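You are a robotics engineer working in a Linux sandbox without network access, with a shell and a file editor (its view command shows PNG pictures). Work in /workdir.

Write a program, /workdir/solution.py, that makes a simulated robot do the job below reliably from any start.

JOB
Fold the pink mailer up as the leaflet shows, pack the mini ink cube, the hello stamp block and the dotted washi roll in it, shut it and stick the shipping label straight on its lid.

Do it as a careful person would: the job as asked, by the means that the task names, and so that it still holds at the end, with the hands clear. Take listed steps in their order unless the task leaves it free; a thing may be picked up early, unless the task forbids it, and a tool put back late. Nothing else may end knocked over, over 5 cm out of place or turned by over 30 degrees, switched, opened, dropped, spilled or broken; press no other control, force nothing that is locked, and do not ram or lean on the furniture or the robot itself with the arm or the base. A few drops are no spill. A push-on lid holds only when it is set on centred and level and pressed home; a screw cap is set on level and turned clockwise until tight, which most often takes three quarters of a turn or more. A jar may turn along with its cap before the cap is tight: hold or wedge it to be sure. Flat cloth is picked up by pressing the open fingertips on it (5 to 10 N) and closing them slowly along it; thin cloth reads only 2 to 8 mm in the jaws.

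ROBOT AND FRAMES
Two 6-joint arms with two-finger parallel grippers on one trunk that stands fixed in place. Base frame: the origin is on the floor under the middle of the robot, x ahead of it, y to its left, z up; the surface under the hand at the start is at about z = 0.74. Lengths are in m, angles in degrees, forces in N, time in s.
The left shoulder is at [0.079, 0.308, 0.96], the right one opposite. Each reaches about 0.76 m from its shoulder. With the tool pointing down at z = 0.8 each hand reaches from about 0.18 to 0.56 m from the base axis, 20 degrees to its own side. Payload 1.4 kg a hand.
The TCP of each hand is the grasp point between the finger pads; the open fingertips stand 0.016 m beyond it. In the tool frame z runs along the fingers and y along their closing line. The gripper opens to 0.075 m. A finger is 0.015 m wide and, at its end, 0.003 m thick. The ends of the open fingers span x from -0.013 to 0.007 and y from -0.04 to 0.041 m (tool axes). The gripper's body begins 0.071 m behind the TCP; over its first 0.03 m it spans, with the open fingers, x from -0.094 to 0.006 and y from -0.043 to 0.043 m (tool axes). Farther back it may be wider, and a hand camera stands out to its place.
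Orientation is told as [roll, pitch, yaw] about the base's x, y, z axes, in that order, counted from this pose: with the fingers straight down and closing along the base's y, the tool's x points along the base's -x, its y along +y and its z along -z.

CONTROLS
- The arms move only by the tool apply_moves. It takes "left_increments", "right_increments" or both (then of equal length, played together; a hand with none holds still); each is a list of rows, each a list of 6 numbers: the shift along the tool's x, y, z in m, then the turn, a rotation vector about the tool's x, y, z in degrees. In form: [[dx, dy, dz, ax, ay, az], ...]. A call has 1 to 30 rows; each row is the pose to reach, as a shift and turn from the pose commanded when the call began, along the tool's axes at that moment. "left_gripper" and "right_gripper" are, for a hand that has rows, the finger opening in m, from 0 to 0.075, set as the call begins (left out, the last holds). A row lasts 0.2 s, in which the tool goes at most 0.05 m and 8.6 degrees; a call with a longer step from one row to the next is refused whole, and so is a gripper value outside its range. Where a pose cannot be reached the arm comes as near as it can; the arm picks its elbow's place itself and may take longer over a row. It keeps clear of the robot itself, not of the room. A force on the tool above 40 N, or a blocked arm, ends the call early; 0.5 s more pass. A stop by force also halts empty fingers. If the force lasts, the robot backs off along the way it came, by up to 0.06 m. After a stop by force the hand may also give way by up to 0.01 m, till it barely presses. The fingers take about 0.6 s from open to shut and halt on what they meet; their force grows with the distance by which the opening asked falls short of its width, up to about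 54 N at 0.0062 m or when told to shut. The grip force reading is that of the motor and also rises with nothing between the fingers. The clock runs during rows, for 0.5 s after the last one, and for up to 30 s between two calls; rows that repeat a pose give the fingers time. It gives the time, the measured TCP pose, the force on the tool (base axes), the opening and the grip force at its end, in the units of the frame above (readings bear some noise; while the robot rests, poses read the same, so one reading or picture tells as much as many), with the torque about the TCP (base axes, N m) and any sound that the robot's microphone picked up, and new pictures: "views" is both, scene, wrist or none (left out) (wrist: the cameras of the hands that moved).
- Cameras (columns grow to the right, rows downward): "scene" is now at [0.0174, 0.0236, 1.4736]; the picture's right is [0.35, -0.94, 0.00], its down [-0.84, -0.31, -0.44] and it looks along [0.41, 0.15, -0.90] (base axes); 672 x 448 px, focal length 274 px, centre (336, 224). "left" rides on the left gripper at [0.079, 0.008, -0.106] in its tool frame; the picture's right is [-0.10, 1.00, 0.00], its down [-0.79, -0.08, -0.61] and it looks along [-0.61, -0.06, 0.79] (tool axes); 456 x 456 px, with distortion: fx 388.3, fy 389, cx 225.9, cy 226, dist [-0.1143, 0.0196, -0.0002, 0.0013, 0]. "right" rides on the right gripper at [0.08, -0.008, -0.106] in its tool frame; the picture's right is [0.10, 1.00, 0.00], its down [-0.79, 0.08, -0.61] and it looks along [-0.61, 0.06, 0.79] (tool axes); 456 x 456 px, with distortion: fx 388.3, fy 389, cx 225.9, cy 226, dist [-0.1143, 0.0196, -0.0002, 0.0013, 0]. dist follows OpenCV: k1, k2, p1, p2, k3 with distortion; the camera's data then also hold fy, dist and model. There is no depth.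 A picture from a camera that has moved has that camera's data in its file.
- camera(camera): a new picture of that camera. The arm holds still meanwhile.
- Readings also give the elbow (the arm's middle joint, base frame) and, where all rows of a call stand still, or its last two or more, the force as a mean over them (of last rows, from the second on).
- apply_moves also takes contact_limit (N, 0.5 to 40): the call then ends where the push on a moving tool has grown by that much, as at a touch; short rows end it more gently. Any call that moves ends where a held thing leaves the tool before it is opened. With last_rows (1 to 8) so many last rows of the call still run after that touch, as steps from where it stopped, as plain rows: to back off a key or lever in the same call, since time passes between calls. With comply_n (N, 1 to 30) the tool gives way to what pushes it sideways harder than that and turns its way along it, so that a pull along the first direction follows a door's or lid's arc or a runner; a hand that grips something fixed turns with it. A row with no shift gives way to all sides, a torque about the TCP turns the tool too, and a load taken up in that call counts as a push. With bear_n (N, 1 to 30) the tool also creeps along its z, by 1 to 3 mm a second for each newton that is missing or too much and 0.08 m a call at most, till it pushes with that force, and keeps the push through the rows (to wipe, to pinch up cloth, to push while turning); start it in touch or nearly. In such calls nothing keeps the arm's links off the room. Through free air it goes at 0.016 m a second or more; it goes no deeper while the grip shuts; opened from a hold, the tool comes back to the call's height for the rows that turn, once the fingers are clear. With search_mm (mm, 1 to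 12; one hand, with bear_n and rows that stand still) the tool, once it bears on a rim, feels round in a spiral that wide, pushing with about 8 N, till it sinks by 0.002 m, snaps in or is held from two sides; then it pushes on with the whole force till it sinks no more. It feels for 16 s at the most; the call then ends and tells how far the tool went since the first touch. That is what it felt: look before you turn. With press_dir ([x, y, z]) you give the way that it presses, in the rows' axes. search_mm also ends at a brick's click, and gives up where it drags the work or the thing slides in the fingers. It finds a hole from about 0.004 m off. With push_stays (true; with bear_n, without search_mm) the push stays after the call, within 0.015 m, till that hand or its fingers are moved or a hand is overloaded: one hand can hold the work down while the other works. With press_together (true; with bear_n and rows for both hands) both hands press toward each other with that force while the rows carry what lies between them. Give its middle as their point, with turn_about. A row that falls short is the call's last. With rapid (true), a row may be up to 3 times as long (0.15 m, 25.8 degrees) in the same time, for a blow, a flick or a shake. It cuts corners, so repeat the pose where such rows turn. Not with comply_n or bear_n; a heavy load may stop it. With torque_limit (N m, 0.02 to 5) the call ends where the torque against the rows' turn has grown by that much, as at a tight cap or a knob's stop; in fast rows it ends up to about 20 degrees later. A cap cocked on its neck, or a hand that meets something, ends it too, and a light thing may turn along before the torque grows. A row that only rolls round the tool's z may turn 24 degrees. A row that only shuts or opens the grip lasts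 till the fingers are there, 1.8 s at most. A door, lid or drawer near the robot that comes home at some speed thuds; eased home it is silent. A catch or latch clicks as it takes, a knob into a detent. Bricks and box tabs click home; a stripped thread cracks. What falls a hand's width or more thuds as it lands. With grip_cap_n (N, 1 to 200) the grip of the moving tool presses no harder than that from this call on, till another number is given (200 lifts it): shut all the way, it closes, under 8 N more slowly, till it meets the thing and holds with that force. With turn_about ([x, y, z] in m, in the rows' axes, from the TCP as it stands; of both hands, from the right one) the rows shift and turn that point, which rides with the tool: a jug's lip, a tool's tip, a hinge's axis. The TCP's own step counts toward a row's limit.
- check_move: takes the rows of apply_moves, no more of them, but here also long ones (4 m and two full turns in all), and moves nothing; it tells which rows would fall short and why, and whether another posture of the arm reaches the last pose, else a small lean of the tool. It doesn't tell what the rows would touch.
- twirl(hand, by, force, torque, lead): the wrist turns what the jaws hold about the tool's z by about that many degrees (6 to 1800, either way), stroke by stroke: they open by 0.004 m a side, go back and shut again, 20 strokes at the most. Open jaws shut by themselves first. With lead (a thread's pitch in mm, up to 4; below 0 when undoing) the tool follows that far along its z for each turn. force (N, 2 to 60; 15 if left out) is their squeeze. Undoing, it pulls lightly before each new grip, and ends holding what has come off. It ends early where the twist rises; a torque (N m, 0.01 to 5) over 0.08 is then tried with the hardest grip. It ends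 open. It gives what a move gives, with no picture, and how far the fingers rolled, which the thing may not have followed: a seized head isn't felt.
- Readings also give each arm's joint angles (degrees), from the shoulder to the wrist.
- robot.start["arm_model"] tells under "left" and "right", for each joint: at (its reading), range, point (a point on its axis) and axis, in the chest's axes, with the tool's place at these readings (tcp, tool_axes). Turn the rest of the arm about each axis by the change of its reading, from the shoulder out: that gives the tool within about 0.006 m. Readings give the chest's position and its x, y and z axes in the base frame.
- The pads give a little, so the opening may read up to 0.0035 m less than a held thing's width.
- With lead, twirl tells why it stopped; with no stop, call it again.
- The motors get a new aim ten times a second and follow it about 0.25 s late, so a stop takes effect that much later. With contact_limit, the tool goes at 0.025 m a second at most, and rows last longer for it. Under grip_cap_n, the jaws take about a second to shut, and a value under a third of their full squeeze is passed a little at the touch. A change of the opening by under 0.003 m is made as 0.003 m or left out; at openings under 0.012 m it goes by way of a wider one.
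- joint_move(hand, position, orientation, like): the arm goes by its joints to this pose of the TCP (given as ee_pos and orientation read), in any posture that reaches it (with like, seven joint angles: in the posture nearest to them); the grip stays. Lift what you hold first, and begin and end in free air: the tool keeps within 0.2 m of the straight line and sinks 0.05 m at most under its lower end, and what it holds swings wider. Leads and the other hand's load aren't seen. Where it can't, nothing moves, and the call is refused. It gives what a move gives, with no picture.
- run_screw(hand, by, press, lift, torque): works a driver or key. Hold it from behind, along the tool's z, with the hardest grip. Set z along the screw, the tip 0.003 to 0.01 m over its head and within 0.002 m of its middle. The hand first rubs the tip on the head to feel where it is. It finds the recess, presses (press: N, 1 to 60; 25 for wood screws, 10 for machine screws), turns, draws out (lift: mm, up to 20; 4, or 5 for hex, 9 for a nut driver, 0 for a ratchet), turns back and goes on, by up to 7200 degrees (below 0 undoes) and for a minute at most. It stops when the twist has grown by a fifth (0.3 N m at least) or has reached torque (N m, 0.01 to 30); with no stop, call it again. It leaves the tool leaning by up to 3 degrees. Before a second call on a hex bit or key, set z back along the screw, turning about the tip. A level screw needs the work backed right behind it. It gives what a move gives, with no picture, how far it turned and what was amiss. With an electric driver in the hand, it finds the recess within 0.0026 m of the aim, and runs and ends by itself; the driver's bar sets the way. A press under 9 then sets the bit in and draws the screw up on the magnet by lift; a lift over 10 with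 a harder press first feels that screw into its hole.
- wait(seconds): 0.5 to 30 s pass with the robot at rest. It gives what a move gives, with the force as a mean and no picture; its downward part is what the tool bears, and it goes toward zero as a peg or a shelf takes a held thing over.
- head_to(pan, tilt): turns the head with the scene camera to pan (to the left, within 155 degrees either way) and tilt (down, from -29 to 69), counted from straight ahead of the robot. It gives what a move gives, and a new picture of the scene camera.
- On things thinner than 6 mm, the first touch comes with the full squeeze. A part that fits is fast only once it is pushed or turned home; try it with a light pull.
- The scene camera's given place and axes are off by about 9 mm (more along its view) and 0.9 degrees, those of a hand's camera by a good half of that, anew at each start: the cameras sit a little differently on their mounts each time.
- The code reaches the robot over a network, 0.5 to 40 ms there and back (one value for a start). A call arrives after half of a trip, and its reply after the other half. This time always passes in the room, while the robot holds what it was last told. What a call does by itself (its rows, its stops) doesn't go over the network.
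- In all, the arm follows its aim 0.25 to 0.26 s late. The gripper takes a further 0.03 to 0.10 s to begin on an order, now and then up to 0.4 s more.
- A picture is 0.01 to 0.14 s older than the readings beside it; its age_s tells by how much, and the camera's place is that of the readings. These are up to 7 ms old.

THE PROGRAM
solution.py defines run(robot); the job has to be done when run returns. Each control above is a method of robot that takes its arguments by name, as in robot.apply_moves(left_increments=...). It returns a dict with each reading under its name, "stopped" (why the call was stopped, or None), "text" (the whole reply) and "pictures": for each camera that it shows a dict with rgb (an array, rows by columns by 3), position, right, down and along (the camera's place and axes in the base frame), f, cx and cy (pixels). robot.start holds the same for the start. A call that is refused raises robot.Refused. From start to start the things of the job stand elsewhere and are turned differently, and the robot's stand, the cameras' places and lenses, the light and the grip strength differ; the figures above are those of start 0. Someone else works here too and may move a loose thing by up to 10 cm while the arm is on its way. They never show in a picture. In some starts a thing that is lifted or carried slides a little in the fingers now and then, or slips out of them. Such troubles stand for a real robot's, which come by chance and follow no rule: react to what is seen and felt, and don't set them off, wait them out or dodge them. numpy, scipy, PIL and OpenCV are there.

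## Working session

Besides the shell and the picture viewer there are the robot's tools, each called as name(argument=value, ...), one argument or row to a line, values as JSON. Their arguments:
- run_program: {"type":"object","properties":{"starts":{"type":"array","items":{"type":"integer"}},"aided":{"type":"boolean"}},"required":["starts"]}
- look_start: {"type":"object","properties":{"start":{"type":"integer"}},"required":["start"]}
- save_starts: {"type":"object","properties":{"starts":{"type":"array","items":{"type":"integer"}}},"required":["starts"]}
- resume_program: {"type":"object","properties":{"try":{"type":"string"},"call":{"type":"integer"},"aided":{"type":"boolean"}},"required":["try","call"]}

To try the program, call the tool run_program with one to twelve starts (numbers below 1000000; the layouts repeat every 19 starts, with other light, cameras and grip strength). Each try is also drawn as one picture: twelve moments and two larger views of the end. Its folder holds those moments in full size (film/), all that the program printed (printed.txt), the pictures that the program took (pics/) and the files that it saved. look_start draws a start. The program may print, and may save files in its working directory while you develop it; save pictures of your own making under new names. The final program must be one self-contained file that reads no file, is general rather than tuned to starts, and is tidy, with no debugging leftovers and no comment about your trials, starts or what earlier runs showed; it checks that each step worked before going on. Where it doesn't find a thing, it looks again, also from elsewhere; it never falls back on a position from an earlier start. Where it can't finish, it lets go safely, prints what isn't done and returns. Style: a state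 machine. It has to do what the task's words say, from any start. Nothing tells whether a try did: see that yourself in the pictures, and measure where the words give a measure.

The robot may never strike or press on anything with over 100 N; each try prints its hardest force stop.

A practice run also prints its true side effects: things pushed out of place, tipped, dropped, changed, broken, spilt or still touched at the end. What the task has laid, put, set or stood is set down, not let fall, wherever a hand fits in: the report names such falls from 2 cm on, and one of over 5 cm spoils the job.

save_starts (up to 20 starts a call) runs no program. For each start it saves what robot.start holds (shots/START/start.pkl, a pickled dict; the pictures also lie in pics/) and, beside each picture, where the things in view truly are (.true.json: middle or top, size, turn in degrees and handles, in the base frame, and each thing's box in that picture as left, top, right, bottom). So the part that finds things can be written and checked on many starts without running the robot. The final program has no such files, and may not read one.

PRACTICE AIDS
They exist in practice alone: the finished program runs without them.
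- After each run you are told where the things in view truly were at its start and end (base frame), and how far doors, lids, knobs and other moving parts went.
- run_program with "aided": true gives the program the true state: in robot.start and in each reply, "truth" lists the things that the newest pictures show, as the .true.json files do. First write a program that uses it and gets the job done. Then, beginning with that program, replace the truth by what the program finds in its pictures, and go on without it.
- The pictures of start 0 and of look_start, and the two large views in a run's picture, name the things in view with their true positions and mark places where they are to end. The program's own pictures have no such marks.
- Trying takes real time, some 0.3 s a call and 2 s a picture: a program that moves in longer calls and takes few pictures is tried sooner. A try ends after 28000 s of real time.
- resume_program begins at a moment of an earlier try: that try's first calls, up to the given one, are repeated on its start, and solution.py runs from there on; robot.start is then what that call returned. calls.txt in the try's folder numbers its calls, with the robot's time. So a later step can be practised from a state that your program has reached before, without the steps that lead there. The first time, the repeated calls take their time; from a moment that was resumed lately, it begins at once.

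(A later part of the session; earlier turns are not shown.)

View /workdir/tmp/m.png

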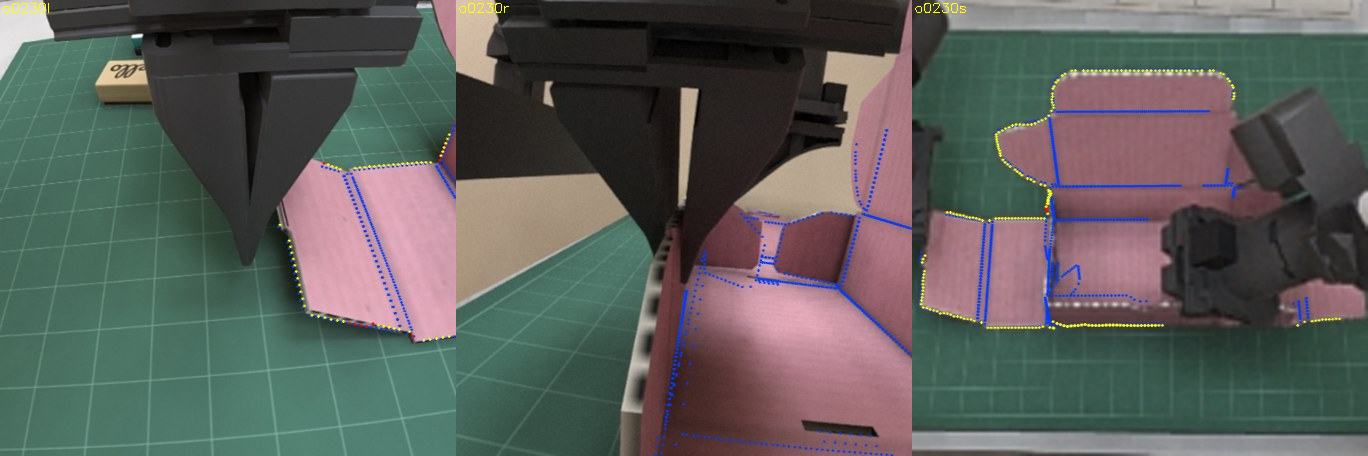

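```bash
cd /workdir && dev/py - <<'E'
from ed import *
redef("def hold_floor(",'''
def hold_floor(hand):
    press_on(hand, "floor", stance((0, 42, CARD), 90, (35, 90), at=(6, 0, 0)), 56, 24)


def hold_floor_between_ears(hand):
    press_on(hand, "floor", stance((0, 24, CARD), 90, (42, 90), at=(6, 0, 0)), 30, 22)
''')
sub('stance((-12, 172, 3), 125, (38, 125)), 30, 14)','stance((-12, 172, CARD), 125, (38, 125), at=(6, 0, 0)), 30, 18)')
redef("def roll_side_wall(",'''
def regain_side_wall(hand):
    """Stands up a side wall that has sprung open again, with the outer finger."""
    def pose(outer, out=0):
        spot = vec(HALF_WIDTH, 0) + 46 * polar(outer) + (2 + out) * polar(outer - 90)
        return stance((-28, *spot), 180, (22, 180), (40 - outer / 5, 90), at=(6, 28, 0))

    hand.approach(shifted(pose(45, 8), 45 * EZ), 56)
    hand.go(pose(45, 8), *map(pose, range(48, 89, 8)), speed=40, push=(0, -1.5, 0))


def roll_side_wall(hand):
    """Leads the inner wall down over the ears, squeezes it to the outer one and strokes it down, so that its tab
    drops into the slot."""
    def go(top, inner, gap, reach, lift, grip):
        pose = at_side_flap(on_side_flap(89, top, inner, reach), gap=max(gap, 9))
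        hand.go(pose, push=(0, 0.5, lift), gap=gap, grip_cap_n=grip)

    hand.body.clicked = False
    for stage in ((78, 35, 50, 31, -3, 30), (85, 52, 38, 33, -3, 30), (90, 62, 31, 37, -2, 30), (90, 68, 27, 40, -1, 30)):
        go(*stage)
    for stage in ((90, 84, 13, 40, 1.5, 45), (90, 90, 0, 40, 0, 45), (90, 90, 0, 42, -10, 12), (90, 90, 0, 45, -16, 3),
                  (90, 90, 15, 42, 0, 45)) * 3:
        if not hand.body.clicked:
            go(*stage)
    hand.go(hand.here())
    hand.go(hand.here(), gap=30, grip_cap_n=200)
    hand.by(0, 0, 65)
    hand.body.arms[hand.name].in_step = False
''')
sub("        self.sounds = []\n","        self.clicked = False\n")
sub('''        self.sounds += [str(value) for key, value in reply.items() if "sound" in key or "heard" in key]''','''        self.clicked |= "click" in str(reply.get("heard"))''')
redef("    def stand_front(",'''
    def stand_front(self):
        hold_floor_between_ears(self.worker)
        raise_front_wall(self.helper)
        self.tracker.expect("front", 89, 1.5)
        return "side_wall"
''')
redef("    def side_wall(",'''
    def side_wall(self):
        hand = self.worker
        hold_front_wall(self.helper)
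        if hand.angle("outer") > 25:
            regain_side_wall(hand)
        else:
            if hand.angle("top") < 12:
                curl_side_flap(hand, (5, 6, 4.5, 7)[self.failures])
                self.measure(top=28)
                require(hand.angle("top") >= 12, "the side flap did not come off the mat")
            raise_side_wall(hand)
        roll_side_wall(hand)
        for ear in ("front ear", "back ear"):
            self.tracker.expect(f"{hand.name} {ear}", 89, 2)
        self.measure(outer=90, top=80, inner=94)
        require(hand.angle("outer") > 80, "the side wall did not lock")
        self.tracker.lock({f"{hand.name} {crease}": angle for crease, angle in LOCKED_SIDE.items()})
        self.tracker.lock({"front": 89.5, "back": 89.5})
        return "pack" if self.helper.angle("outer") > 80 else "change_sides"
''')
sub('''class Panel:
''','''LOCKED_SIDE = {"outer": 90, "top": 81, "inner": 98, "front ear": 89.5, "back ear": 89.5}


class Panel:
''')
sub("251.0, 71.9\n\n\nLOCKED","251.0, 71.9\nLOCKED")
sub('''        self.edges = []

    # -- what is known''','''        self.edges, self.locked = [], set()

    # -- what is known''')
redef("    def loosen(",'''
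    def loosen(self, shift, twist):
        index = np.arange(BOX_AT, len(self.state))
        bends = [0 if crease in self.locked else 3 if abs(angle) > 5 else 0.5 for crease, angle in self.angles.items()]
        self.cover[index, index] += np.square([shift, shift, 0, 0, 0, twist, *bends])

    def lock(self, angles):
        self.locked |= set(angles)
        for crease, angle in angles.items():
            self.expect(crease, angle, 0.6)
''')
redef("    def look(",'''
    def look(self, hands=HANDS, bent=None):
        """Fits the mailer to new pictures. bent gives the likely angles of the creases that were just worked."""
        tracker = self.tracker
        views = [self.body.view(name) for name in (*hands, "scene")]
        tracker.loosen(4, 2.5)
        for crease, angle in (bent or {}).items():
            tracker.expect(crease, angle, 6)
        state, cover = tracker.state, tracker.cover
        for lost in (False, True):
            tracker.state, tracker.cover = state.copy(), cover.copy()
            if lost:
                tracker.aim(views[-1])
                tracker.find_box(views[-1], plan_of(tracker.box), 130, 180 if tracker.angles["back"] < 45 else 60)
            for crease in bent or {}:
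                tracker.find_angle(views, crease)
            if lost or tracker.misfit(views[-1]) < 0.08:
                tracker.update(views)
                if tracker.agreement() > 0.6:
                    return views
        tracker.state, tracker.cover = state, cover
        raise Trouble("the mailer does not look as expected")
''')
sub("    hand.go(at_side_flap((200, 12), 6))\n","    hand.travel(at_side_flap((202, 40)))\n    hand.go(at_side_flap((200, 12), 6))\n")
sub('''        ways = [[start, pose]]
''','''        ways = [[start, pose]]
''')
E
sed -i "s/sounds=job.body.sounds,//; s/job.body.sounds=d\['sounds'\]; //" dev/harness.py; dev/build.py dev fail=2 from=69:182; UNTIL=change_sides dev/py dev/dry.py 1 2>&1 | tail -12 | cut -c1-250
```

```text
1 teal[592 305 90 ] |  5s
```

resume_program(
  try="069_start1",
  call=182,
  aided=true,
)

```text
start 1: the program ran to its end; ended at 296 s after 20 calls; force stops 0; side effects: km box is still touched; picture: runs/070_start1/film.png
truly, at the start (base frame, m): pink mailer middle [0.352, 0.001, 0.75], turned -89.0 degrees; mini ink cube middle [0.571, 0.204, 0.758], turned 100.0 degrees; pink mailer inside top [0.356, 0.001, 0.752], turned -89.0 degrees; hello stamp block middle [0.514, 0.273, 0.758], turned 81.0 degrees; dotted washi roll middle [0.395, 0.386, 0.757], turned 137.0 degrees; shipping label middle [0.446, -0.313, 0.824], turned -89.0 degrees; pink mailer right front ear middle [0.277, -0.102, 0.75], turned to -0.0 degrees (shut 90.0, open 0.0); pink mailer front wall middle [0.274, 0.0, 0.75], turned to 0.0 degrees (shut 90.0, open 0.0); pink mailer right outer wall middle [0.353, -0.109, 0.75], turned to 0.0 degrees (shut 90.0, open 0.0); pink mailer right wall top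 middle [0.354, -0.139, 0.75], turned to -0.0 degrees (shut 90.0, open 0.0); pink mailer right inner wall middle [0.354, -0.168, 0.75], turned to -0.0 degrees (shut 90.0, open 0.0); pink mailer right back ear middle [0.43, -0.1, 0.75], turned to 0.0 degrees (shut 90.0, open 0.0); pink mailer left front ear middle [0.274, 0.102, 0.75], turned to -0.0 degrees (shut 90.0, open 0.0); pink mailer back wall middle [0.43, 0.002, 0.75], turned to -0.0 degrees (shut 90.0, open 0.0); green project mat middle [0.427, 0.002, 0.744], turned -89.0 degrees; pink mailer left inner wall middle [0.35, 0.17, 0.75], turned to -0.0 degrees (shut 90.0, open 0.0)
truly, at the end (base frame, m): pink mailer middle [0.355, 0.002, 0.75], turned -91.0 degrees; mini ink cube middle [0.593, 0.262, 0.758], turned 90.0 degrees; pink mailer inside top [0.359, 0.002, 0.752], turned -91.0 degrees; dotted washi roll middle [0.395, 0.386, 0.757], turned 137.0 degrees; shipping label middle [0.447, -0.313, 0.824], turned -89.0 degrees; pink mailer right inner wall middle [0.354, -0.167, 0.751], turned to 0.2 degrees (shut 90.0, open 0.0); pink mailer back wall middle [0.411, 0.001, 0.777], turned to 81.0 degrees (shut 90.0, open 0.0); pink mailer left back ear middle [0.389, 0.08, 0.779], turned to 93.6 degrees (shut 90.0, open 0.0); pink mailer right wall top middle [0.354, -0.138, 0.751], turned to -0.2 degrees (shut 90.0, open 0.0); green project mat middle [0.427, 0.002, 0.744], turned -89.0 degrees; pink mailer right outer wall middle [0.354, -0.108, 0.751], turned to 0.0 degrees (shut 90.0, open 0.0); pink mailer left outer wall middle [0.356, 0.112, 0.75], turned to 0.0 degrees (shut 90.0, open 0.0); pink mailer right front ear middle [0.284, -0.1, 0.767], turned to 0.0 degrees (shut 90.0, open 0.0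); pink mailer left front ear middle [0.3, 0.082, 0.784], turned to 90.7 degrees (shut 90.0, open 0.0); pink mailer lid middle [0.422, 0.001, 0.852], turned to 1.2 degrees (shut 90.0, open 0.0); pink mailer front wall middle [0.284, 0.002, 0.768], turned to 40.9 degrees (shut 90.0, open 0.0)
truly, parts that move: pink mailer right front ear turns from 90 (shut) to 0 (open) degrees: -0 at the start, -0 to -0 on the way, 0 at the end; pink mailer front wall turns from 90 (shut) to 0 (open) degrees: 0 at the start, 0 to 76.4 on the way, 40.9 at the end; pink mailer right outer wall turns from 90 (shut) to 0 (open) degrees: 0 at the start, 0 to 0.2 on the way, 0 at the end; pink mailer right wall top turns from 90 (shut) to 0 (open) degrees: -0 at the start, -0.2 to -0 on the way, -0.2 at the end; pink mailer right inner wall turns from 90 (shut) to 0 (open) degrees: -0 at the start, -0 to 0.2 on the way, 0.2 at the end; pink mailer right back ear turns from 90 (shut) to 0 (open) degrees: 0 at the start, -9.8 to 0 on the way, -9.8 at the end; pink mailer left front ear turns from 90 (shut) to 0 (open) degrees: -0 at the start, -0 to 91.9 on the way, 90.7 at the end; pink mailer back wall turns from 90 (shut) to 0 (open) degrees: -0 at the start, -0 to 147.1 on the way, 81 at the end
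stand_front: a move was cut short (stopped in row 1 (left hand): the arm was blocked (forearm on something outside); the commanded pose is now the measured one)
stand_front: a move was cut short (stopped in row 3 (left hand): the arm was blocked (forearm on something outside); the commanded pose is now the measured one)
```

```bash
cd /workdir && dev/lg 70
```

```text
182 stand_front;!! stand_front: a move was cut short (stopped in row 1 (left hand): the arm was blocked (forearm on something outside); the commanded pose is now the measured one);191 stand_front left f1;!! stand_front: a move was cut short (stopped in row 3 (left hand): the arm was blocked (forearm on something outside); the commanded pose is now the measured one);201 END stand_front;

[202] end  front:41 back:81 lid:1 lo:0 lfe:91 lbe:94 ro:0 ri:0 rfe:0 :T355,2,-1 teal:593,262,9,90 purple:395,386,8,137 white:447,-313,75,-89
```

```bash
cd /workdir && W=130 dev/lg 70 182 192; sed -n '1,/^class View/p' src/30_vision.py; ls runs/070_start1/film
```

```text
[183] travel/travel l[143 88 214] e[-0.1 0.3 -3.1] F[-0 -0 0] g30.1 front:41 back:87 lid:2 rbe:-10 :T354,1,0 z1 t0 teal:593,262,9,
[184] travel/travel l[-1 20 215] e[-1 0 -1.7] F[0 1 1] g30.1 
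[185] travel/travel l[-2 19 28] e[-2.4 -0.4 -1 ] F[0 1 1] g30.1 back:86 lfe:91 lbe:94
[187] look ls box [352.2   1.3  -0.3] T354,1,0 z1 t0 agr 0.81 35/243 front=39(41) back=86(86) lid=0(2) lo=1(0) lfe=122~7(91) lbe=9
[188] hold_floor_between_ears/press_on l[10 14 22] e[10.1 -6 10.3] F[-0 -0 -3] g30.1 ro:0 :T354,1,0
[189] settle/settle l[12 12 22] e[11.6 -7.2 10.1] F[-1 0 -2] g30.1 back:85
[190] settle/settle l[12 12 21] e[12.3 -7.1 9.3] F[-1 1 -1] g30.1 
  call 191 apply_moves {'stopped': 'stopped in row 1 (left hand): the arm was blocked (forearm on something outside); the commande
[191] settle/settle l[17 10 23] e[0 0 0] F[0 0 0] g30.1 back:84 lid:1 :T354,2,0
!! stand_front: a move was cut short (stopped in row 1 (left hand): the arm was blocked (forearm on something outside); the comman
== 191 stand_front left f1 t=288.0
  call 192 joint_move {'stops so far': 1}
  call 193 apply_moves {'stops so far': 1}
# ---------------------------------------------------------------------------------------------
# The robot's own shape, as convex lumps

CAMERA_MOUNT = {
    "left": frame((78.92, 7.38, -121.79), turn((-28.412, -31.349, 91.751))),
    "right": frame((80.97, -7.25, -122.88), turn((-30.532, -27.698, 81.105))),
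}
FINGER_LUMPS = (  # x, z and thickness
    ((6, 0, 1.8), (-6, 0, 1.8), (7, -25, 6), (-30, -25, 7)),
    ((7, -25, 6), (-30, -25, 7), (8, -62, 21), (-55, -50, 18), (8, -80, 21), (-55, -80, 24)),
    ((-55, -50, 18), (-55, -80, 24), (-92, -66, 29), (-92, -80, 29)),
)
BASE_PLATE = ((-75, 152), (-425, 425), (85, 146))


def drum(a, b, radius):
    u = unit(cross(b - a, vec(0.37, 0.59, 0.71)))
    angles = np.arange(0, 360, 36)
    ring = radius * (np.outer(cos(angles), u) + np.outer(sin(angles), cross(unit(b - a), u)))
    return np.vstack([a + ring, b + ring])


def hand_lumps(hand, pose, gap):
    eye = CAMERA_MOUNT[hand][:3, 3] + (2, 0, -8)
    lumps = [[(x, s * (gap / 2 + y), z) for x, z, thick in lump for y in (0, thick)]
             for lump in FINGER_LUMPS for s in (1, -1)]
    lumps += [lattice((-94, 8), (-gap / 2 - 29, gap / 2 + 29), (-74, -88)), lattice((-94, 8), (-44, 44), (-76, -102)),
              drum(vec(-44, 0, -100), vec(-44, 0, -215), 31), lattice((-92, -70), (-16, 16), (-100, -122)),
              eye + lattice((-15, 15), (-12, 12), (-15, 15)), drum(eye, vec(-20, 0, -130), 5)]
    return [place(pose, lump) for lump in lumps]


def arm_drums(hand, chain):
    """Ends and radius of the arm's motors and tubes."""
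    p, across = chain.points, chain.axes[2]
    outward = SIDE[hand] * chain.axes[4]
    knuckle = p[2] + 60 * turn(-(90 - FOREARM_BEND) * across) @ chain.ways[2]
    return [(p[4] + 30 * outward, p[4] + 102 * outward, 33), (p[3] + 10 * outward, p[4] + 10 * outward, 42),
            (p[3] - 45 * across, p[3] + 45 * across, 36), (knuckle, p[3], 40),
            (knuckle - 52 * across, knuckle + 52 * across, 42), (p[2] - 52 * across, p[2] + 52 * across, 42),
            (p[1], p[2], 48)]


def arm_lumps(hand, chain, gap):
    return hand_lumps(hand, chain.pose, gap) + [drum(*part) for part in arm_drums(hand, chain)]


def skin(lumps, step):
    """Points spread over the faces of convex lumps."""
    clouds = []
    for lump in lumps:
        count = int(norm(np.ptp(lump, axis=0)) / step) + 1
        shares = lattice(range(count + 1), range(count + 1)) / count
        shares = np.c_[shares, 1 - shares.sum(axis=1)]
        clouds.append((shares[shares[:, 2] > -1e-9] @ lump[ConvexHull(lump).simplices]).reshape(-1, 3))
    points = np.vstack(clouds)
    return points[np.unique((points / (0.7 * step)).round(), axis=0, return_index=True)[1]]


@functools.cache
def hand_shape(hand, gap):
    """The planes that bound the hand's lumps, where each lump's planes begin, and the lumps' corners."""
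    lumps = hand_lumps(hand, np.eye(4), gap)
    planes = [np.unique(ConvexHull(lump).equations.round(5), axis=0) for lump in lumps]
    return np.vstack(planes), np.cumsum([0] + [len(part) for part in planes[:-1]]), np.vstack(lumps)


def clearance(hand, chain, gap, points):
    """About how far the hand and the forearm are from the nearest of the points and from the mat."""
    planes, firsts, corners = hand_shape(hand, round(gap))
    points = points[norm(points - chain.points[4]) < 260]
    local = place(inverse(chain.pose), points)
    local = local[(np.abs(local - (0, 0, -105)) < (130, 100, 140)).all(axis=1)]
    gaps = np.maximum.reduceat(local @ planes[:, :3].T + planes[:, 3], firsts, axis=1)
    least = min(gaps.min(initial=30), place(chain.pose, corners)[:, 2].min() + 3)
    for a, b, radius in arm_drums(hand, chain)[:4]:
        along = (points - a) @ unit(b - a)
        beside = norm(points - a - np.outer(along, unit(b - a))) - radius
        least = np.maximum(np.maximum(-along, along - norm(b - a)), beside).min(initial=least)
    return least


# ---------------------------------------------------------------------------------------------
# Pictures

TINTS = {  # hue, how far it may be off, least saturation
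    "green": (146, 26, 0.18), "pink": (352, 20, 0.12), "teal": (179, 13, 0.42), "tan": (42, 17, 0.16),
    "purple": (274, 26, 0.18),
}


class View:
00_170s.png
01_182s.png
02_196s.png
03_206s.png
04_220s.png
05_234s.png
06_263s.png
07_276s.png
08_284s.png
09_290s.png
10_296s.png
11_296s.png
```

View /workdir/runs/070_start1/film/10_296s.png

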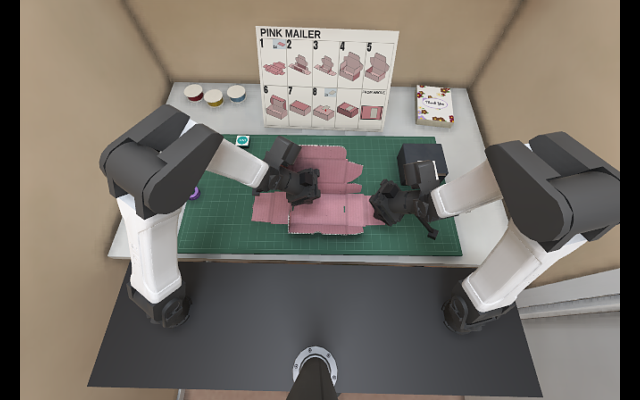

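```bash
cd /workdir && cat dev/opt2.py; cat dev/dry.py
```

```text
from lib import *; from lay import LAY
import builtins; print=builtins.print
M=np.diag([1.,-1,1,1])
class Fk: tracker=None
@functools.cache
def fixed(lay):
    L=LAY[lay]; r=Room(Fk); lab=lying(*L['shipping label']); r.mat=lying(*L['green project mat']) if 'green project mat' in L else lab@frame((-17,315,0)); r.label.pose=lab; r.furnish(); return r.fixed
def w(h,B,p): return B@(p if h=='left' else M@p@M)
def A(**k):
    full={abbr(n):n for n in CREASES}; return {full[n]:v for n,v in k.items()}
def up(ch): ch.pose[2,3]+=500; ch.points[:,2]+=500; return ch
class Scn:
    def __init__(s,h,lay,box,hold,g):
        s.h,s.B,s.fx,s.tag=h,lying(*box),fixed(lay)+500*EZ,f'{h[0]}{lay}'; o=OTHER[h]; s.hh=skin(arm_lumps(o,Chain(o,solve_arm(o,w(o,s.B,hold))[0]),g)[:-3],14)+500*EZ
def margins(p,g,card,S):
    planes,firsts,corners=hand_shape('left',g); loc=place(inverse(p),card); loc=loc[loc[:,2]<-24]
    R={'card':np.maximum.reduceat(loc@planes[:,:3].T+planes[:,3],firsts,axis=1).min(initial=30)+3,'mat':place(p,corners[16:])[:,2].min()}
    for s in S:
        q,room=solve_arm(s.h,w(s.h,s.B,p)); R[s.tag+'J%d'%(1+np.argmin(np.minimum(q-JOINT_RANGE[:,0],JOINT_RANGE[:,1]-q)))]=room+2
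        ch=up(Chain(s.h,q)); R[s.tag+'fix']=clearance(s.h,ch,g,s.fx); R[s.tag+'hh']=clearance(s.h,ch,g,s.hh)
    R['arm']=min(np.maximum(np.maximum(-(t:=(c:=place(s.B,card*(1,SIDE[s.h],1))+500*EZ-a)@unit(b-a)),t-norm(b-a)),norm(c-np.outer(t,unit(b-a)))-r).min() for a,b,r in arm_drums(s.h,ch)[:4])
    return R
def low(R,n=4): return ' '.join(f'{k}={v:.0f}' for k,v in sorted(R.items(),key=lambda t:t[1])[:n] if v<13)
def tune(tag,f,x0,steps,g,ang,S,pull=.15):
    card=card_points(folded(np.eye(4),ang)); card=np.vstack([card[card[:,2]>4],[(0,0,-300)]]); x0=vec(*x0); steps=vec(*steps); x=x0.copy()
    def sc(x): v=np.array(list(margins(f(*x),g,card,S).values())); return -2*np.log(np.exp(-v/2).sum()+np.exp(-12/2))-pull*np.abs((x-x0)/np.maximum(steps,1e-9)).sum()
    b=sc(x); rng=np.random.default_rng(0)
    for i in range(130):
        y=x+steps*rng.integers(-1,2,len(x))*rng.choice((1,1,2,4)); v=sc(y)
        if v>b: x,b=y,v
    print(tag,x0,low(margins(f(*x0),g,card,S)),'->',x,low(margins(f(*x),g,card,S)),flush=True)
CASES=[(3,(345,66,0)),(13,(345,20,0)),(0,(350,120,0)),(15,(350,-45,0)),(18,(400,35,0))]
PINCH=on_front_wall(33)
"""dry.py LAYOUT.. : the program on ideal arms and ideal sight; reports tight reach / clearance"""
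import lib; from lib import *; from lay import LAY
lib._print=lambda *a,**k:OUT.append('!! '+' '.join(map(str,a))); OUT=[]; LOW=[]; REC=[]
import builtins,os
def reply_for(qs,gaps):
    r={'stopped':None,'time':0}
    for h,q in qs.items():
        P=Chain(h,q).pose; r[h+'_ee_pos']=(place(P,-16*EZ)+749*EZ)/1000; r[h+'_orientation']=Rotation.from_matrix(P[:3,:3]@DOWN).as_euler('xyz',degrees=True)
        r[h+'_joint angles']=np.insert(q,2,0); r[h+'_finger_gap']=gaps[h]/1000
    return r
class Fake:
    Refused=KeyError
    def __init__(s): s.q={h:solve_arm(h,PARKED[h])[0] for h in HANDS}; s.g={h:75 for h in HANDS}; s.start=reply_for(s.q,s.g)
    def __getattr__(s,n): return lambda **k:reply_for(s.q,s.g)
def dry(lay,dpose=(0,0,0)):
    F=Fake(); job=Job(F); room=job.room; tr=job.tracker; L=LAY[lay]; W={}; OUT.clear()
    lab=lying(*L['shipping label']); room.mat=lying(*L['green project mat']) if 'green project mat' in L else lab@frame((-17,315,0)); room.label.pose=lab
    for t in room.items: x,y,a=L[THINGS[t.tint]]; t.pose=lying(x,y,a-90)
    room.furnish(); tr.put_box(*L['pink mailer'],1,1)
    fx=room.fixed; m=place(inverse(room.mat),fx); plate=(fx[:,0]<153)&(fx[:,2]>84)&(np.abs(fx[:,1])<426); parts={'plate':fx[plate],'leaf':fx[(m[:,0]>232)&~plate],'feeder':fx[(m[:,0]<=232)&~plate]}
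    Body.view=lambda s,n:None; Body.settle=lambda *a,**k:None; Body.get_in_step=lambda *a:None; Room.sees=lambda *a:True
    def look(s,hands=HANDS,bent=None):
        for c,a in (bent or {}).items(): tr.expect(c,a)
        return [None]*3
    Room.look=look
    def note(k,v,lim):
        key=f'{job.state}/{names()} {k}'
        if v<min(lim,W.get(key,99)): W[key]=v
    def names():
        f=sys._getframe(); o=[]
        while f:
            if f.f_globals is lib.__dict__: o.append(f.f_code.co_name)
            f=f.f_back
        o=o[::-1]; return o[2]+('>' if 'travel' in o else '')
    def play(s,paths,pushes=None,grips=None,**o):
        F.g.update(grips or {})
        for h,p in paths.items():
            ot=OTHER[h]; P=dict(parts,hh=skin(arm_lumps(ot,s.chain(ot,F.q[ot]),F.g[ot])[:-3],16)); qs=list(p)[::-2]
            if job.state not in('make_room','pack'):
                P['item']=np.vstack([t.points() for t in room.items])
                if job.state not in('square_up','take_label'):
                    for q in qs: c=place(inverse(tr.box)@s.chain(h,q).pose,hand_shape(h,round(F.g[h]))[2]); LOW.extend(c[c[:,2]<24])
            if '>' not in names() and job.state not in('make_room','square_up','take_label') and names()not in('pick','put_aside'): REC.append((job.state+'/'+names(),h,[inverse(tr.box)@s.chain(h,q).pose for q in list(p)[::-4]],F.g[h]))
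            for k,pts in P.items():
                for q in qs:
                    ch=s.chain(h,q); low=place(ch.pose,hand_shape(h,round(F.g[h]))[2][16:])[:,2].min(); ch.pose[2,3]+=500; ch.points[:,2]+=500
                    note(h[0]+'-'+k,clearance(h,ch,F.g[h],pts+500*EZ),6); note(h[0]+'-mat',low,5)
            for q in qs: note(h[0]+'-room',solve_arm(h,Chain(h,q).pose)[1],3)
            F.q[h]=s.arms[h].goal=p[-1]
        s.reply=reply_for(F.q,F.g)
    Body.play=play
    def grip(s,h,gap,**k):
        f=sys._getframe(1).f_locals; F.g[h]=gap or (2*f['item'].half[1] if 'item' in f else 2); s.reply=reply_for(F.q,F.g)
    Body.grip=grip
    job.state='make_room'; t0=time.time(); last=plan_of(tr.box); ip=[t.pose for t in room.items]
    while job.state and not job.failures and job.state not in os.environ.get('UNTIL','').split(','):
        st_=job.state; job.step()
        if norm(plan_of(tr.box)-last)>1: last=plan_of(tr.box); OUT.append(f'drag{last.round()}')
        for i,t in enumerate(room.items):
            if t.pose is not ip[i] and not is_packed(t,tr.box): ip[i]=t.pose; OUT.append(f'{t.tint}{plan_of(t.pose).round()}')
        if job.state=='stand_ear' and any(dpose): tr.put_box(*(plan_of(tr.box)+dpose),1,1)
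    builtins.print(lay,re.sub(r'\. *|(?<=\[) +',' ',' '.join(OUT)).replace('!! The mailer is folded, packed, shut and labelled ','OK'),'|',', '.join(f'{k} {v:.0f}' for k,v in W.items()),'%.0fs'%(time.time()-t0),flush=True)
    return job
if __name__=='__main__':
    for a in sys.argv[1:]: v=list(map(int,a.split(','))); dry(v[0],v[1:] or (0,0,0))
    if os.environ.get('ZONE'):
        c=np.array(LOW); builtins.print([(x,int(np.abs(c[(c[:,0]>=x)&(c[:,0]<x+30),1]).max(initial=0))) for x in range(-180,330,30)])
```

```bash
cd /workdir && cat > tmp/t.py <<'E'
from opt2 import *
PUSH=stance((-51.5,45,34),90,(42,90),at=(6,-28,0))
S=[Scn('left',l,b,PUSH,56) for l,b in CASES]
def allm(p,g,ang):
    card=card_points(folded(np.eye(4),ang)); card=card[card[:,2]>4]; R={}
    for s in S:
        for k,v in margins(p,g,card,[s]).items(): R[k if k!='arm' else s.tag+k]=v
    return R
ang=A(back=88,front=80,lfe=92,lbe=94); res=[]
print(low(allm(stance((0,24,CARD),90,(42,90),at=(6,0,0)),30,ang)))
for y,cs,lean,tow in itertools.product((24,40,110,125,140),(90,125,150,180),(15,28,40),(90,110,130)):
    p=stance((-5,y,CARD),cs,(lean,tow),at=(6,0,0)); R=allm(p,0,ang); res.append((min(R.values()),y,cs,lean,tow,low(R,3)))
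for y in (24,40,110,125,140):
    for r in sorted([r for r in res if r[1]==y],reverse=True)[:4]: print(r[1:])
E
dev/py tmp/t.py
```

```text
l15arm=-14 l13arm=-14 l18arm=-10 l3arm=-9
(24, 125, 40, 130, 'card=6 l0hh=9 l15hh=9')
(24, 90, 40, 110, 'card=4 l0arm=7 l18arm=10')
(24, 90, 40, 130, 'card=2 l15hh=4 l3hh=4')
(24, 150, 40, 130, 'card=1 l3hh=11 l15hh=12')
(40, 125, 40, 130, 'card=5')
(40, 90, 28, 130, 'l18hh=4 l15hh=4 l3hh=4')
(40, 90, 40, 110, 'card=3 l0arm=12')
(40, 90, 40, 130, 'card=1')
(110, 90, 40, 110, '')
(110, 90, 40, 90, '')
(110, 180, 40, 90, '')
(110, 90, 28, 90, '')
(125, 90, 28, 110, '')
(125, 90, 40, 110, '')
(125, 150, 40, 130, '')
(125, 90, 40, 90, '')
(140, 90, 28, 110, '')
(140, 90, 28, 130, '')
(140, 180, 28, 110, '')
(140, 180, 28, 90, '')
```

```bash
cd /workdir && dev/py - <<'E'
from ed import *
redef("def hold_floor_between_ears(",'''
def hold_side_wall(hand):
    press_on(hand, "side wall", stance((-10, 110, CARD), 90, (36, 100), at=(6, 0, 0)), 40, 26)
''')
sub("hold_floor_between_ears(self","hold_side_wall(self")
sub("stance((-10, 110, CARD), 90, (36, 100)","stance((-10, 110, CARD), 100, (36, 100)")
E
cat > tmp/t2.py <<'E'
exec(open('/workdir/tmp/t.py').read().split('print(low')[0])
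print(low(allm(stance((-10,110,CARD),100,(36,100),at=(6,0,0)),40,ang)))
E
dev/build.py dev fail=2 from=69:182; dev/py tmp/t2.py
```

```text
card=11
```

resume_program(
  try="069_start1",
  call=182,
  aided=true,
)

```text
start 1: the program ran to its end; ended at 376 s after 80 calls; force stops 0; side effects: km box front is still touched; km box left front ear is still touched; km box left inner is still touched; picture: runs/071_start1/film.png
truly, at the start (base frame, m): pink mailer middle [0.352, 0.001, 0.75], turned -89.0 degrees; mini ink cube middle [0.571, 0.204, 0.758], turned 100.0 degrees; pink mailer inside top [0.356, 0.001, 0.752], turned -89.0 degrees; hello stamp block middle [0.514, 0.273, 0.758], turned 81.0 degrees; dotted washi roll middle [0.395, 0.386, 0.757], turned 137.0 degrees; shipping label middle [0.446, -0.313, 0.824], turned -89.0 degrees; pink mailer right front ear middle [0.277, -0.102, 0.75], turned to -0.0 degrees (shut 90.0, open 0.0); pink mailer front wall middle [0.274, 0.0, 0.75], turned to 0.0 degrees (shut 90.0, open 0.0); pink mailer right outer wall middle [0.353, -0.109, 0.75], turned to 0.0 degrees (shut 90.0, open 0.0); pink mailer right wall top middle [0.354, -0.139, 0.75], turned to -0.0 degrees (shut 90.0, open 0.0); pink mailer right inner wall middle [0.354, -0.168, 0.75], turned to -0.0 degrees (shut 90.0, open 0.0); pink mailer right back ear middle [0.43, -0.1, 0.75], turned to 0.0 degrees (shut 90.0, open 0.0); pink mailer left front ear middle [0.274, 0.102, 0.75], turned to -0.0 degrees (shut 90.0, open 0.0); pink mailer back wall middle [0.43, 0.002, 0.75], turned to -0.0 degrees (shut 90.0, open 0.0); green project mat middle [0.427, 0.002, 0.744], turned -89.0 degrees; pink mailer left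 inner wall middle [0.35, 0.17, 0.75], turned to -0.0 degrees (shut 90.0, open 0.0)
truly, at the end (base frame, m): pink mailer middle [0.351, 0.014, 0.75], turned -89.0 degrees; mini ink cube middle [0.593, 0.262, 0.758], turned 90.0 degrees; pink mailer inside top [0.355, 0.014, 0.752], turned -89.0 degrees; hello stamp block middle [0.514, 0.273, 0.758], turned 81.0 degrees; dotted washi roll middle [0.395, 0.386, 0.757], turned 137.0 degrees; shipping label middle [0.447, -0.313, 0.824], turned -89.0 degrees; pink mailer left front ear middle [0.317, 0.105, 0.776], turned to 57.2 degrees (shut 90.0, open 0.0); pink mailer left inner wall middle [0.349, 0.132, 0.776], turned to 42.9 degrees (shut 90.0, open 0.0); pink mailer front wall middle [0.3, 0.013, 0.777], turned to 89.9 degrees (shut 90.0, open 0.0); pink mailer left outer wall middle [0.349, 0.124, 0.75], turned to -0.0 degrees (shut 90.0, open 0.0); pink mailer right front ear middle [0.301, -0.089, 0.776], turned to 0.3 degrees (shut 90.0, open 0.0); pink mailer left wall top middle [0.349, 0.15, 0.754], turned to 91.0 degrees (shut 90.0, open 0.0); pink mailer left back ear middle [0.382, 0.1, 0.777], turned to 75.6 degrees (shut 90.0, open 0.0); pink mailer right outer wall middle [0.353, -0.096, 0.751], turned to 0.7 degrees (shut 90.0, open 0.0); pink mailer left lid wing middle [0.41, 0.106, 0.854], turned to -1.4 degrees (shut 90.0, open 0.0); pink mailer right wall top middle [0.353, -0.126, 0.751], turned to 1.2 degrees (shut 90.0, open 0.0)
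truly, parts that move: pink mailer right front ear turns from 90 (shut) to 0 (open) degrees: -0 at the start, -0 to 0.4 on the way, 0.3 at the end; pink mailer front wall turns from 90 (shut) to 0 (open) degrees: 0 at the start, 0 to 89.9 on the way, 89.9 at the end; pink mailer right outer wall turns from 90 (shut) to 0 (open) degrees: 0 at the start, 0 to 3.1 on the way, 0.7 at the end; pink mailer right wall top turns from 90 (shut) to 0 (open) degrees: -0 at the start, -0.2 to 1.8 on the way, 1.2 at the end; pink mailer right inner wall turns from 90 (shut) to 0 (open) degrees: -0 at the start, -0 to 0.2 on the way, 0.2 at the end; pink mailer right back ear turns from 90 (shut) to 0 (open) degrees: 0 at the start, -9.8 to 0 on the way, -9.8 at the end; pink mailer left front ear turns from 90 (shut) to 0 (open) degrees: -0 at the start, -0 to 92.3 on the way, 57.2 at the end; pink mailer back wall turns from 90 (shut) to 0 (open) degrees: -0 at the start, -0 to 88.9 on the way, 87.3 at the end
side_wall: a move was cut short (out of reach)
side_wall: a move was cut short (out of reach)
```

```bash
cd /workdir && dev/lg 71
```

```text
182 stand_front;208 side_wall;!! side_wall: a move was cut short (out of reach);244 side_wall left f1;!! side_wall: a move was cut short (out of reach);261 END side_wall;

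[262] end  front:90 back:86 lt:91 li:43 lfe:57 lbe:76 lw:-1 ro:1 rt:1 rfe:0 :T351,14,1 teal:593,262,9,90 tan:514,273,9,81 purple:395,386,8,137 white:447,-313,75,-89
```

```bash
cd /workdir && W=210 G='raise_front|pinch|roll_side|raise_side|lrs|!!|call' dev/lg 71 198 246
```

```text
[202] stand_front/raise_front_wall r[-77 -42 17] e[-3.1 -1.1 -1 ] F[0 -0 -0] g56.0 back:87
[203] stand_front/raise_front_wall r[-24 -35 39] e[0.5 5.5 1.3] F[3 -2 1] g56.3 front:88 back:86 lo:1 ro:0 :T355,1,0 z2 t1
[204] stand_front/raise_front_wall r[-35 -37 37] e[0.3 3.8 2.5] F[2 -1 0] g32.5 front:87 :T355,1,0
[205] stand_front/raise_front_wall r[-59 -39 32] e[-11 1.6 -2 ] F[1 -2 1] g10.5 front:75 back:87
[206] stand_front/raise_front_wall r[-57 -39 27] e[-5.6 1.7 0.9] F[1 -0 -1] g9.8 front:77
[207] pinch_wall/pinch r[-49 -39 28] e[2.1 1.8 1.8] F[-0 -0 -0] g2.4 front:88 lo:0 :T355,1,0 z1 t0
[208] raise_front_wall/pinch_wall r[-51 -39 27] e[0.2 1.5 0.9] F[0 -1 -14] g2.4 :T355,1,0
[230] look lrs box [354.8   2.2  -0.3] T355,1,0 agr 0.93 71/0/268 front=89~4(88) back=86(86) lo=-0(1) lt=30~2(28) li=-1~2(2) lfe=122~8(91) lbe=89~5 lw=1 ro=-1(0) rbe=-1~2(-10) rw=1~2
[232] side_wall/raise_side_wall l[-23 203 11] e[-1.4 1.6 -1.3] F[0 -0 1] g0.0 
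[233] side_wall/raise_side_wall l[-21 121 75] e[1.9 1.6 0 ] F[-0 -2 -1] g0.0 back:87 lo:34 lt:60 li:10
[234] side_wall/raise_side_wall l[-21 114 77] e[1.7 0.8 -1.3] F[-1 -1 0] g15.7 lo:44 lt:65 li:11
[235] side_wall/raise_side_wall l[-21 107 78] e[1.8 1.1 -1.3] F[-1 -1 -0] g32.9 lo:54 lt:69
[236] side_wall/raise_side_wall l[-20 77 67] e[2.4 -1.1 0.2] F[-0 -0 -1] g49.7 lo:83 lt:76
[237] side_wall/roll_side_wall l[-20 73 52] e[2.7 -1.1 3.2] F[0 0 -5] g50.0 lo:87 lt:90 li:17 lbe:103
[238] side_wall/roll_side_wall l[-22 71 34] e[0.5 -1.7 -1.1] F[-0 1 -2] g39.9 back:89 lo:88 lt:98 li:37 lfe:90 lbe:91
[239] side_wall/roll_side_wall l[-22 71 27] e[0.5 -2.7 0.8] F[-0 1 -2] g32.2 lo:89 li:50 lbe:90
[240] side_wall/roll_side_wall l[-21 72 24] e[0.9 -1.9 2.3] F[0 0 -2] g26.9 li:56
[241] side_wall/roll_side_wall l[-21 78 24] e[1 -0.2 6.1] F[1 -0 -3] g13.3 back:87 lo:90 lt:70 li:104 lfe:92 lbe:92 ro:1
[242] side_wall/roll_side_wall l[-21 80 24] e[1 -0.4 7 ] F[1 -0 -5] g8.8 lt:68 li:112 lfe:90 lbe:90
[243] side_wall/roll_side_wall l[-21 79 24] e[1.5 -0.7 8.9] F[1 -0 -16] g8.8 
  call 244 apply_moves {'left hand out of reach, approached as far as the arm can': "row 1 (row 1: the arm would meet the robot's body; short by 0.009 m and 2.0 degrees)"}
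[244] side_wall/roll_side_wall l[-23 81 22] e[0 0 0] F[0 0 0] g8.4 
!! side_wall: a move was cut short (out of reach)
```

```bash
cd /workdir && dev/py - <<'E'
from ed import *
redef("def roll_side_wall(",'''
def roll_side_wall(hand):
    """Leads the inner wall down over the ears. At last only the inner fingertip touches it, so that it is free
    to drop when its tab comes over the slot."""
    def go(top, inner, gap, reach, tilt, lift):
        pose = at_side_flap(on_side_flap(89, top, inner, reach), tilt, max(gap, 11))
        hand.go(pose, push=(0, 0.5, lift), gap=gap, grip_cap_n=45)

    hand.body.clicked = False
    for stage in ((78, 35, 50, 31, -2, -3), (85, 52, 38, 33, -2, -3), (90, 62, 31, 37, -2, -2), (90, 68, 27, 40, -3, -1)):
        go(*stage)
    for tilt in (-7, -10, -13):
        for stage in ((90, 84, 16, 42, tilt, 1.5), (90, 90, 13, 44, tilt, -5), (90, 90, 0, 44, tilt, -6), (90, 80, 22, 42, tilt, 0)):
            if not hand.body.clicked:
                go(*stage)
    hand.go(hand.here())
    hand.go(hand.here(), gap=30, grip_cap_n=200)
    hand.by(0, 0, 65)
    hand.body.arms[hand.name].in_step = False
''')
E
dev/build.py dev fail=1 from=71:208
```

```text
(no output)
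```

resume_program(
  try="071_start1",
  call=208,
  aided=true,
)

```text
start 1: the program ran to its end; ended at 479 s after 127 calls; force stops 0; side effects: km box front is still touched; picture: runs/072_start1/film.png
truly, at the start (base frame, m): pink mailer middle [0.352, 0.001, 0.75], turned -89.0 degrees; mini ink cube middle [0.571, 0.204, 0.758], turned 100.0 degrees; pink mailer inside top [0.356, 0.001, 0.752], turned -89.0 degrees; hello stamp block middle [0.514, 0.273, 0.758], turned 81.0 degrees; dotted washi roll middle [0.395, 0.386, 0.757], turned 137.0 degrees; shipping label middle [0.446, -0.313, 0.824], turned -89.0 degrees; pink mailer right front ear middle [0.277, -0.102, 0.75], turned to -0.0 degrees (shut 90.0, open 0.0); pink mailer front wall middle [0.274, 0.0, 0.75], turned to 0.0 degrees (shut 90.0, open 0.0); pink mailer right outer wall middle [0.353, -0.109, 0.75], turned to 0.0 degrees (shut 90.0, open 0.0); pink mailer right wall top middle [0.354, -0.139, 0.75], turned to -0.0 degrees (shut 90.0, open 0.0); pink mailer right inner wall middle [0.354, -0.168, 0.75], turned to -0.0 degrees (shut 90.0, open 0.0); pink mailer right back ear middle [0.43, -0.1, 0.75], turned to 0.0 degrees (shut 90.0, open 0.0); pink mailer left front ear middle [0.274, 0.102, 0.75], turned to -0.0 degrees (shut 90.0, open 0.0); pink mailer back wall middle [0.43, 0.002, 0.75], turned to -0.0 degrees (shut 90.0, open 0.0); green project mat middle [0.427, 0.002, 0.744], turned -89.0 degrees; pink mailer left inner wall middle [0.35, 0.17, 0.75], turned to -0.0 degrees (shut 90.0, open 0.0)
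truly, at the end (base frame, m): pink mailer middle [0.355, 0.0, 0.75], turned -91.0 degrees; mini ink cube middle [0.593, 0.261, 0.758], turned 90.0 degrees; pink mailer inside top [0.359, 0.0, 0.752], turned -91.0 degrees; hello stamp block middle [0.514, 0.273, 0.758], turned 81.0 degrees; dotted washi roll middle [0.395, 0.386, 0.757], turned 137.0 degrees; shipping label middle [0.447, -0.313, 0.824], turned -89.0 degrees; pink mailer right inner wall middle [0.354, -0.092, 0.805], turned to 68.8 degrees (shut 90.0, open 0.0); pink mailer front wall middle [0.304, 0.001, 0.777], turned to 89.5 degrees (shut 90.0, open 0.0); pink mailer left wall top middle [0.357, 0.08, 0.804], turned to 79.3 degrees (shut 90.0, open 0.0); pink mailer left inner wall middle [0.357, 0.076, 0.779], turned to 99.8 degrees (shut 90.0, open 0.0); pink mailer left outer wall middle [0.357, 0.083, 0.777], turned to 89.6 degrees (shut 90.0, open 0.0); pink mailer right front ear middle [0.324, -0.08, 0.776], turned to 89.1 degrees (shut 90.0, open 0.0); pink mailer right wall top middle [0.353, -0.118, 0.794], turned to 45.8 degrees (shut 90.0, open 0.0); pink mailer right lid wing middle [0.406, -0.092, 0.854], turned to -0.0 degrees (shut 90.0, open 0.0); pink mailer right outer wall middle [0.353, -0.101, 0.771], turned to 49.6 degrees (shut 90.0, open 0.0); pink mailer right back ear middle [0.383, -0.081, 0.776], turned to 88.9 degrees (shut 90.0, open 0.0)
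truly, parts that move: pink mailer right front ear turns from 90 (shut) to 0 (open) degrees: -0 at the start, -0 to 161.4 on the way, 89.1 at the end; pink mailer front wall turns from 90 (shut) to 0 (open) degrees: 0 at the start, 0 to 89.5 on the way, 89.5 at the end; pink mailer right outer wall turns from 90 (shut) to 0 (open) degrees: 0 at the start, 0 to 90.6 on the way, 49.6 at the end; pink mailer right wall top turns from 90 (shut) to 0 (open) degrees: -0 at the start, -0.2 to 85.3 on the way, 45.8 at the end; pink mailer right inner wall turns from 90 (shut) to 0 (open) degrees: -0 at the start, -0 to 126.5 on the way, 68.8 at the end; pink mailer right back ear turns from 90 (shut) to 0 (open) degrees: 0 at the start, -9.8 to 166.6 on the way, 88.9 at the end; pink mailer left front ear turns from 90 (shut) to 0 (open) degrees: -0 at the start, -0 to 93.4 on the way, 89.4 at the end; pink mailer back wall turns from 90 (shut) to 0 (open) degrees: -0 at the start, -0 to 89.3 on the way, 88.8 at the end
side_wall: the side wall did not lock
```

```bash
cd /workdir && dev/lg 72; W=170 G='roll_side|!!|call' dev/lg 72 240 400
```

```text
208 side_wall;252 change_sides;257 other_ears;289 side_wall;!! side_wall: the side wall did not lock;334 END side_wall;

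[335] end  front:90 back:90 lo:90 lt:79 li:100 ro:50 rt:46 ri:69 rfe:89 rbe:89 :T355,0,-1 teal:593,261,9,90 tan:514,273,9,81 purple:395,386,8,137 white:447,-313,75,-89
[240] side_wall/roll_side_wall l[-21 72 24] e[1.2 -2.3 2.1] F[0 1 -2] g26.9 lo:90 lt:99 li:56
[241] side_wall/roll_side_wall l[-21 77 24] e[1.9 -1.8 7.4] F[1 1 -3] g16.4 lo:91 lt:72 li:99 lfe:93 lbe:94 ro:1 :T356,1,0 teal:593,261,9,90
[242] side_wall/roll_side_wall l[-19 79 22] e[3 -3 8.7] F[1 0 -10] g14.3 lo:90 lt:69 li:106 lfe:92 lbe:92
[243] side_wall/roll_side_wall l[-20 80 22] e[2.7 -0.9 8.7] F[1 0 -12] g10.5 lt:68 li:112 lfe:90 lbe:90
[244] side_wall/roll_side_wall l[-20 77 23] e[2.2 -2.1 5.3] F[1 1 -3] g21.7 lo:89 lt:71 li:97 lfe:89 lbe:89
[245] side_wall/roll_side_wall l[-21 81 22] e[1.8 1.8 5.6] F[1 0 -2] g15.0 lo:90 lt:69 li:109 lfe:91 lbe:91
  call 246 apply_moves {'heard': 'click'}
[246] side_wall/roll_side_wall l[-20 81 21] e[2.1 -0.5 7.3] F[1 0 -9] g13.6 lt:80 li:101 lfe:90 lbe:90
[247] side_wall/roll_side_wall l[-20 82 21] e[1.9 0 6.9] F[1 -0 -4] g13.6 
[248] side_wall/roll_side_wall l[-22 83 16] e[0.9 1.2 1.7] F[-0 -0 -1] g29.7 lt:79 li:100 lfe:89 lbe:89
[249] side_wall/roll_side_wall l[-21 84 79] e[1 2.8 -0.2] F[-0 -1 0] g29.7 
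[313] side_wall/roll_side_wall r[-21 -77 55] e[1.8 -3.4 6.1] F[1 1 -7] g49.7 rt:85 ri:26 rbe:100
[314] side_wall/roll_side_wall r[-20 -74 54] e[2 -1 17.9] F[3 1 -15] g38.8 ro:77 rt:77 ri:38
[315] side_wall/roll_side_wall r[-21 -76 53] e[1.4 -2 27.5] F[5 3 -22] g32.2 ro:78 rt:73 ri:44 rbe:99
[316] side_wall/roll_side_wall r[-21 -77 53] e[1.6 -2.8 31.9] F[6 3 -24] g28.3 ro:79 rt:66 ri:55 rbe:100
[317] side_wall/roll_side_wall r[-20 -79 54] e[2.8 -0.5 37.4] F[7 1 -23] g16.8 ro:84 rt:67 ri:66 rfe:94 rbe:95
[318] side_wall/roll_side_wall r[-22 -79 51] e[0.3 2.5 36.8] F[7 1 -30] g14.7 front:89 ro:85 rt:63 ri:75 rfe:92 rbe:92
[319] side_wall/roll_side_wall r[-21 -79 51] e[1.4 2 37.9] F[7 1 -32] g6.6 ro:90 rt:58 ri:120 rfe:90 rbe:90
[320] side_wall/roll_side_wall r[-19 -79 54] e[3 -0.2 36.5] F[7 1 -24] g22.0 front:90 ro:82 rt:57 ri:73 rfe:89 rbe:89
[321] side_wall/roll_side_wall r[-19 -80 54] e[3 -1 36.6] F[6 1 -21] g16.8 ro:84 rt:50 ri:88
[322] side_wall/roll_side_wall r[-22 -80 51] e[0.2 2 36.8] F[7 0 -29] g14.0 front:89 ro:86 ri:94
[323] side_wall/roll_side_wall r[-21 -79 51] e[1.7 1.5 37.4] F[7 0 -30] g6.6 ro:91 rt:48 ri:125 rfe:90 rbe:90
[324] side_wall/roll_side_wall r[-19 -79 53] e[3.2 0.1 35.4] F[6 0 -22] g22.4 front:90 ro:83 rt:49 ri:84 rfe:89 rbe:89
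[325] side_wall/roll_side_wall r[-19 -79 53] e[3.3 -0.8 36 ] F[5 -0 -19] g17.5 ro:85 rt:45 ri:96
[326] side_wall/roll_side_wall r[-22 -79 52] e[0.7 2.7 37.8] F[6 -1 -28] g14.0 front:89 ro:87 ri:103
[327] side_wall/roll_side_wall r[-20 -79 52] e[2.5 1.7 37.6] F[6 -1 -28] g7.3 ro:90 rt:44 ri:126 rfe:90 rbe:90
[328] side_wall/roll_side_wall r[-19 -78 53] e[3.3 0.7 34.1] F[5 -1 -20] g22.7 ro:84 rt:48 ri:88 rfe:89 rbe:89
[329] side_wall/roll_side_wall r[-19 -78 53] e[3.2 0.6 34 ] F[5 -0 -20] g22.7 ri:87
[330] side_wall/roll_side_wall r[-18 -75 38] e[4.7 3.3 19.5] F[3 -0 -11] g29.7 front:90 ro:88 rt:61 ri:90
[331] side_wall/roll_side_wall r[-22 -80 83] e[0.2 -1.3 -0.7] F[-0 0 0] g29.7 ro:50 rt:46 ri:69
!! side_wall: the side wall did not lock
```

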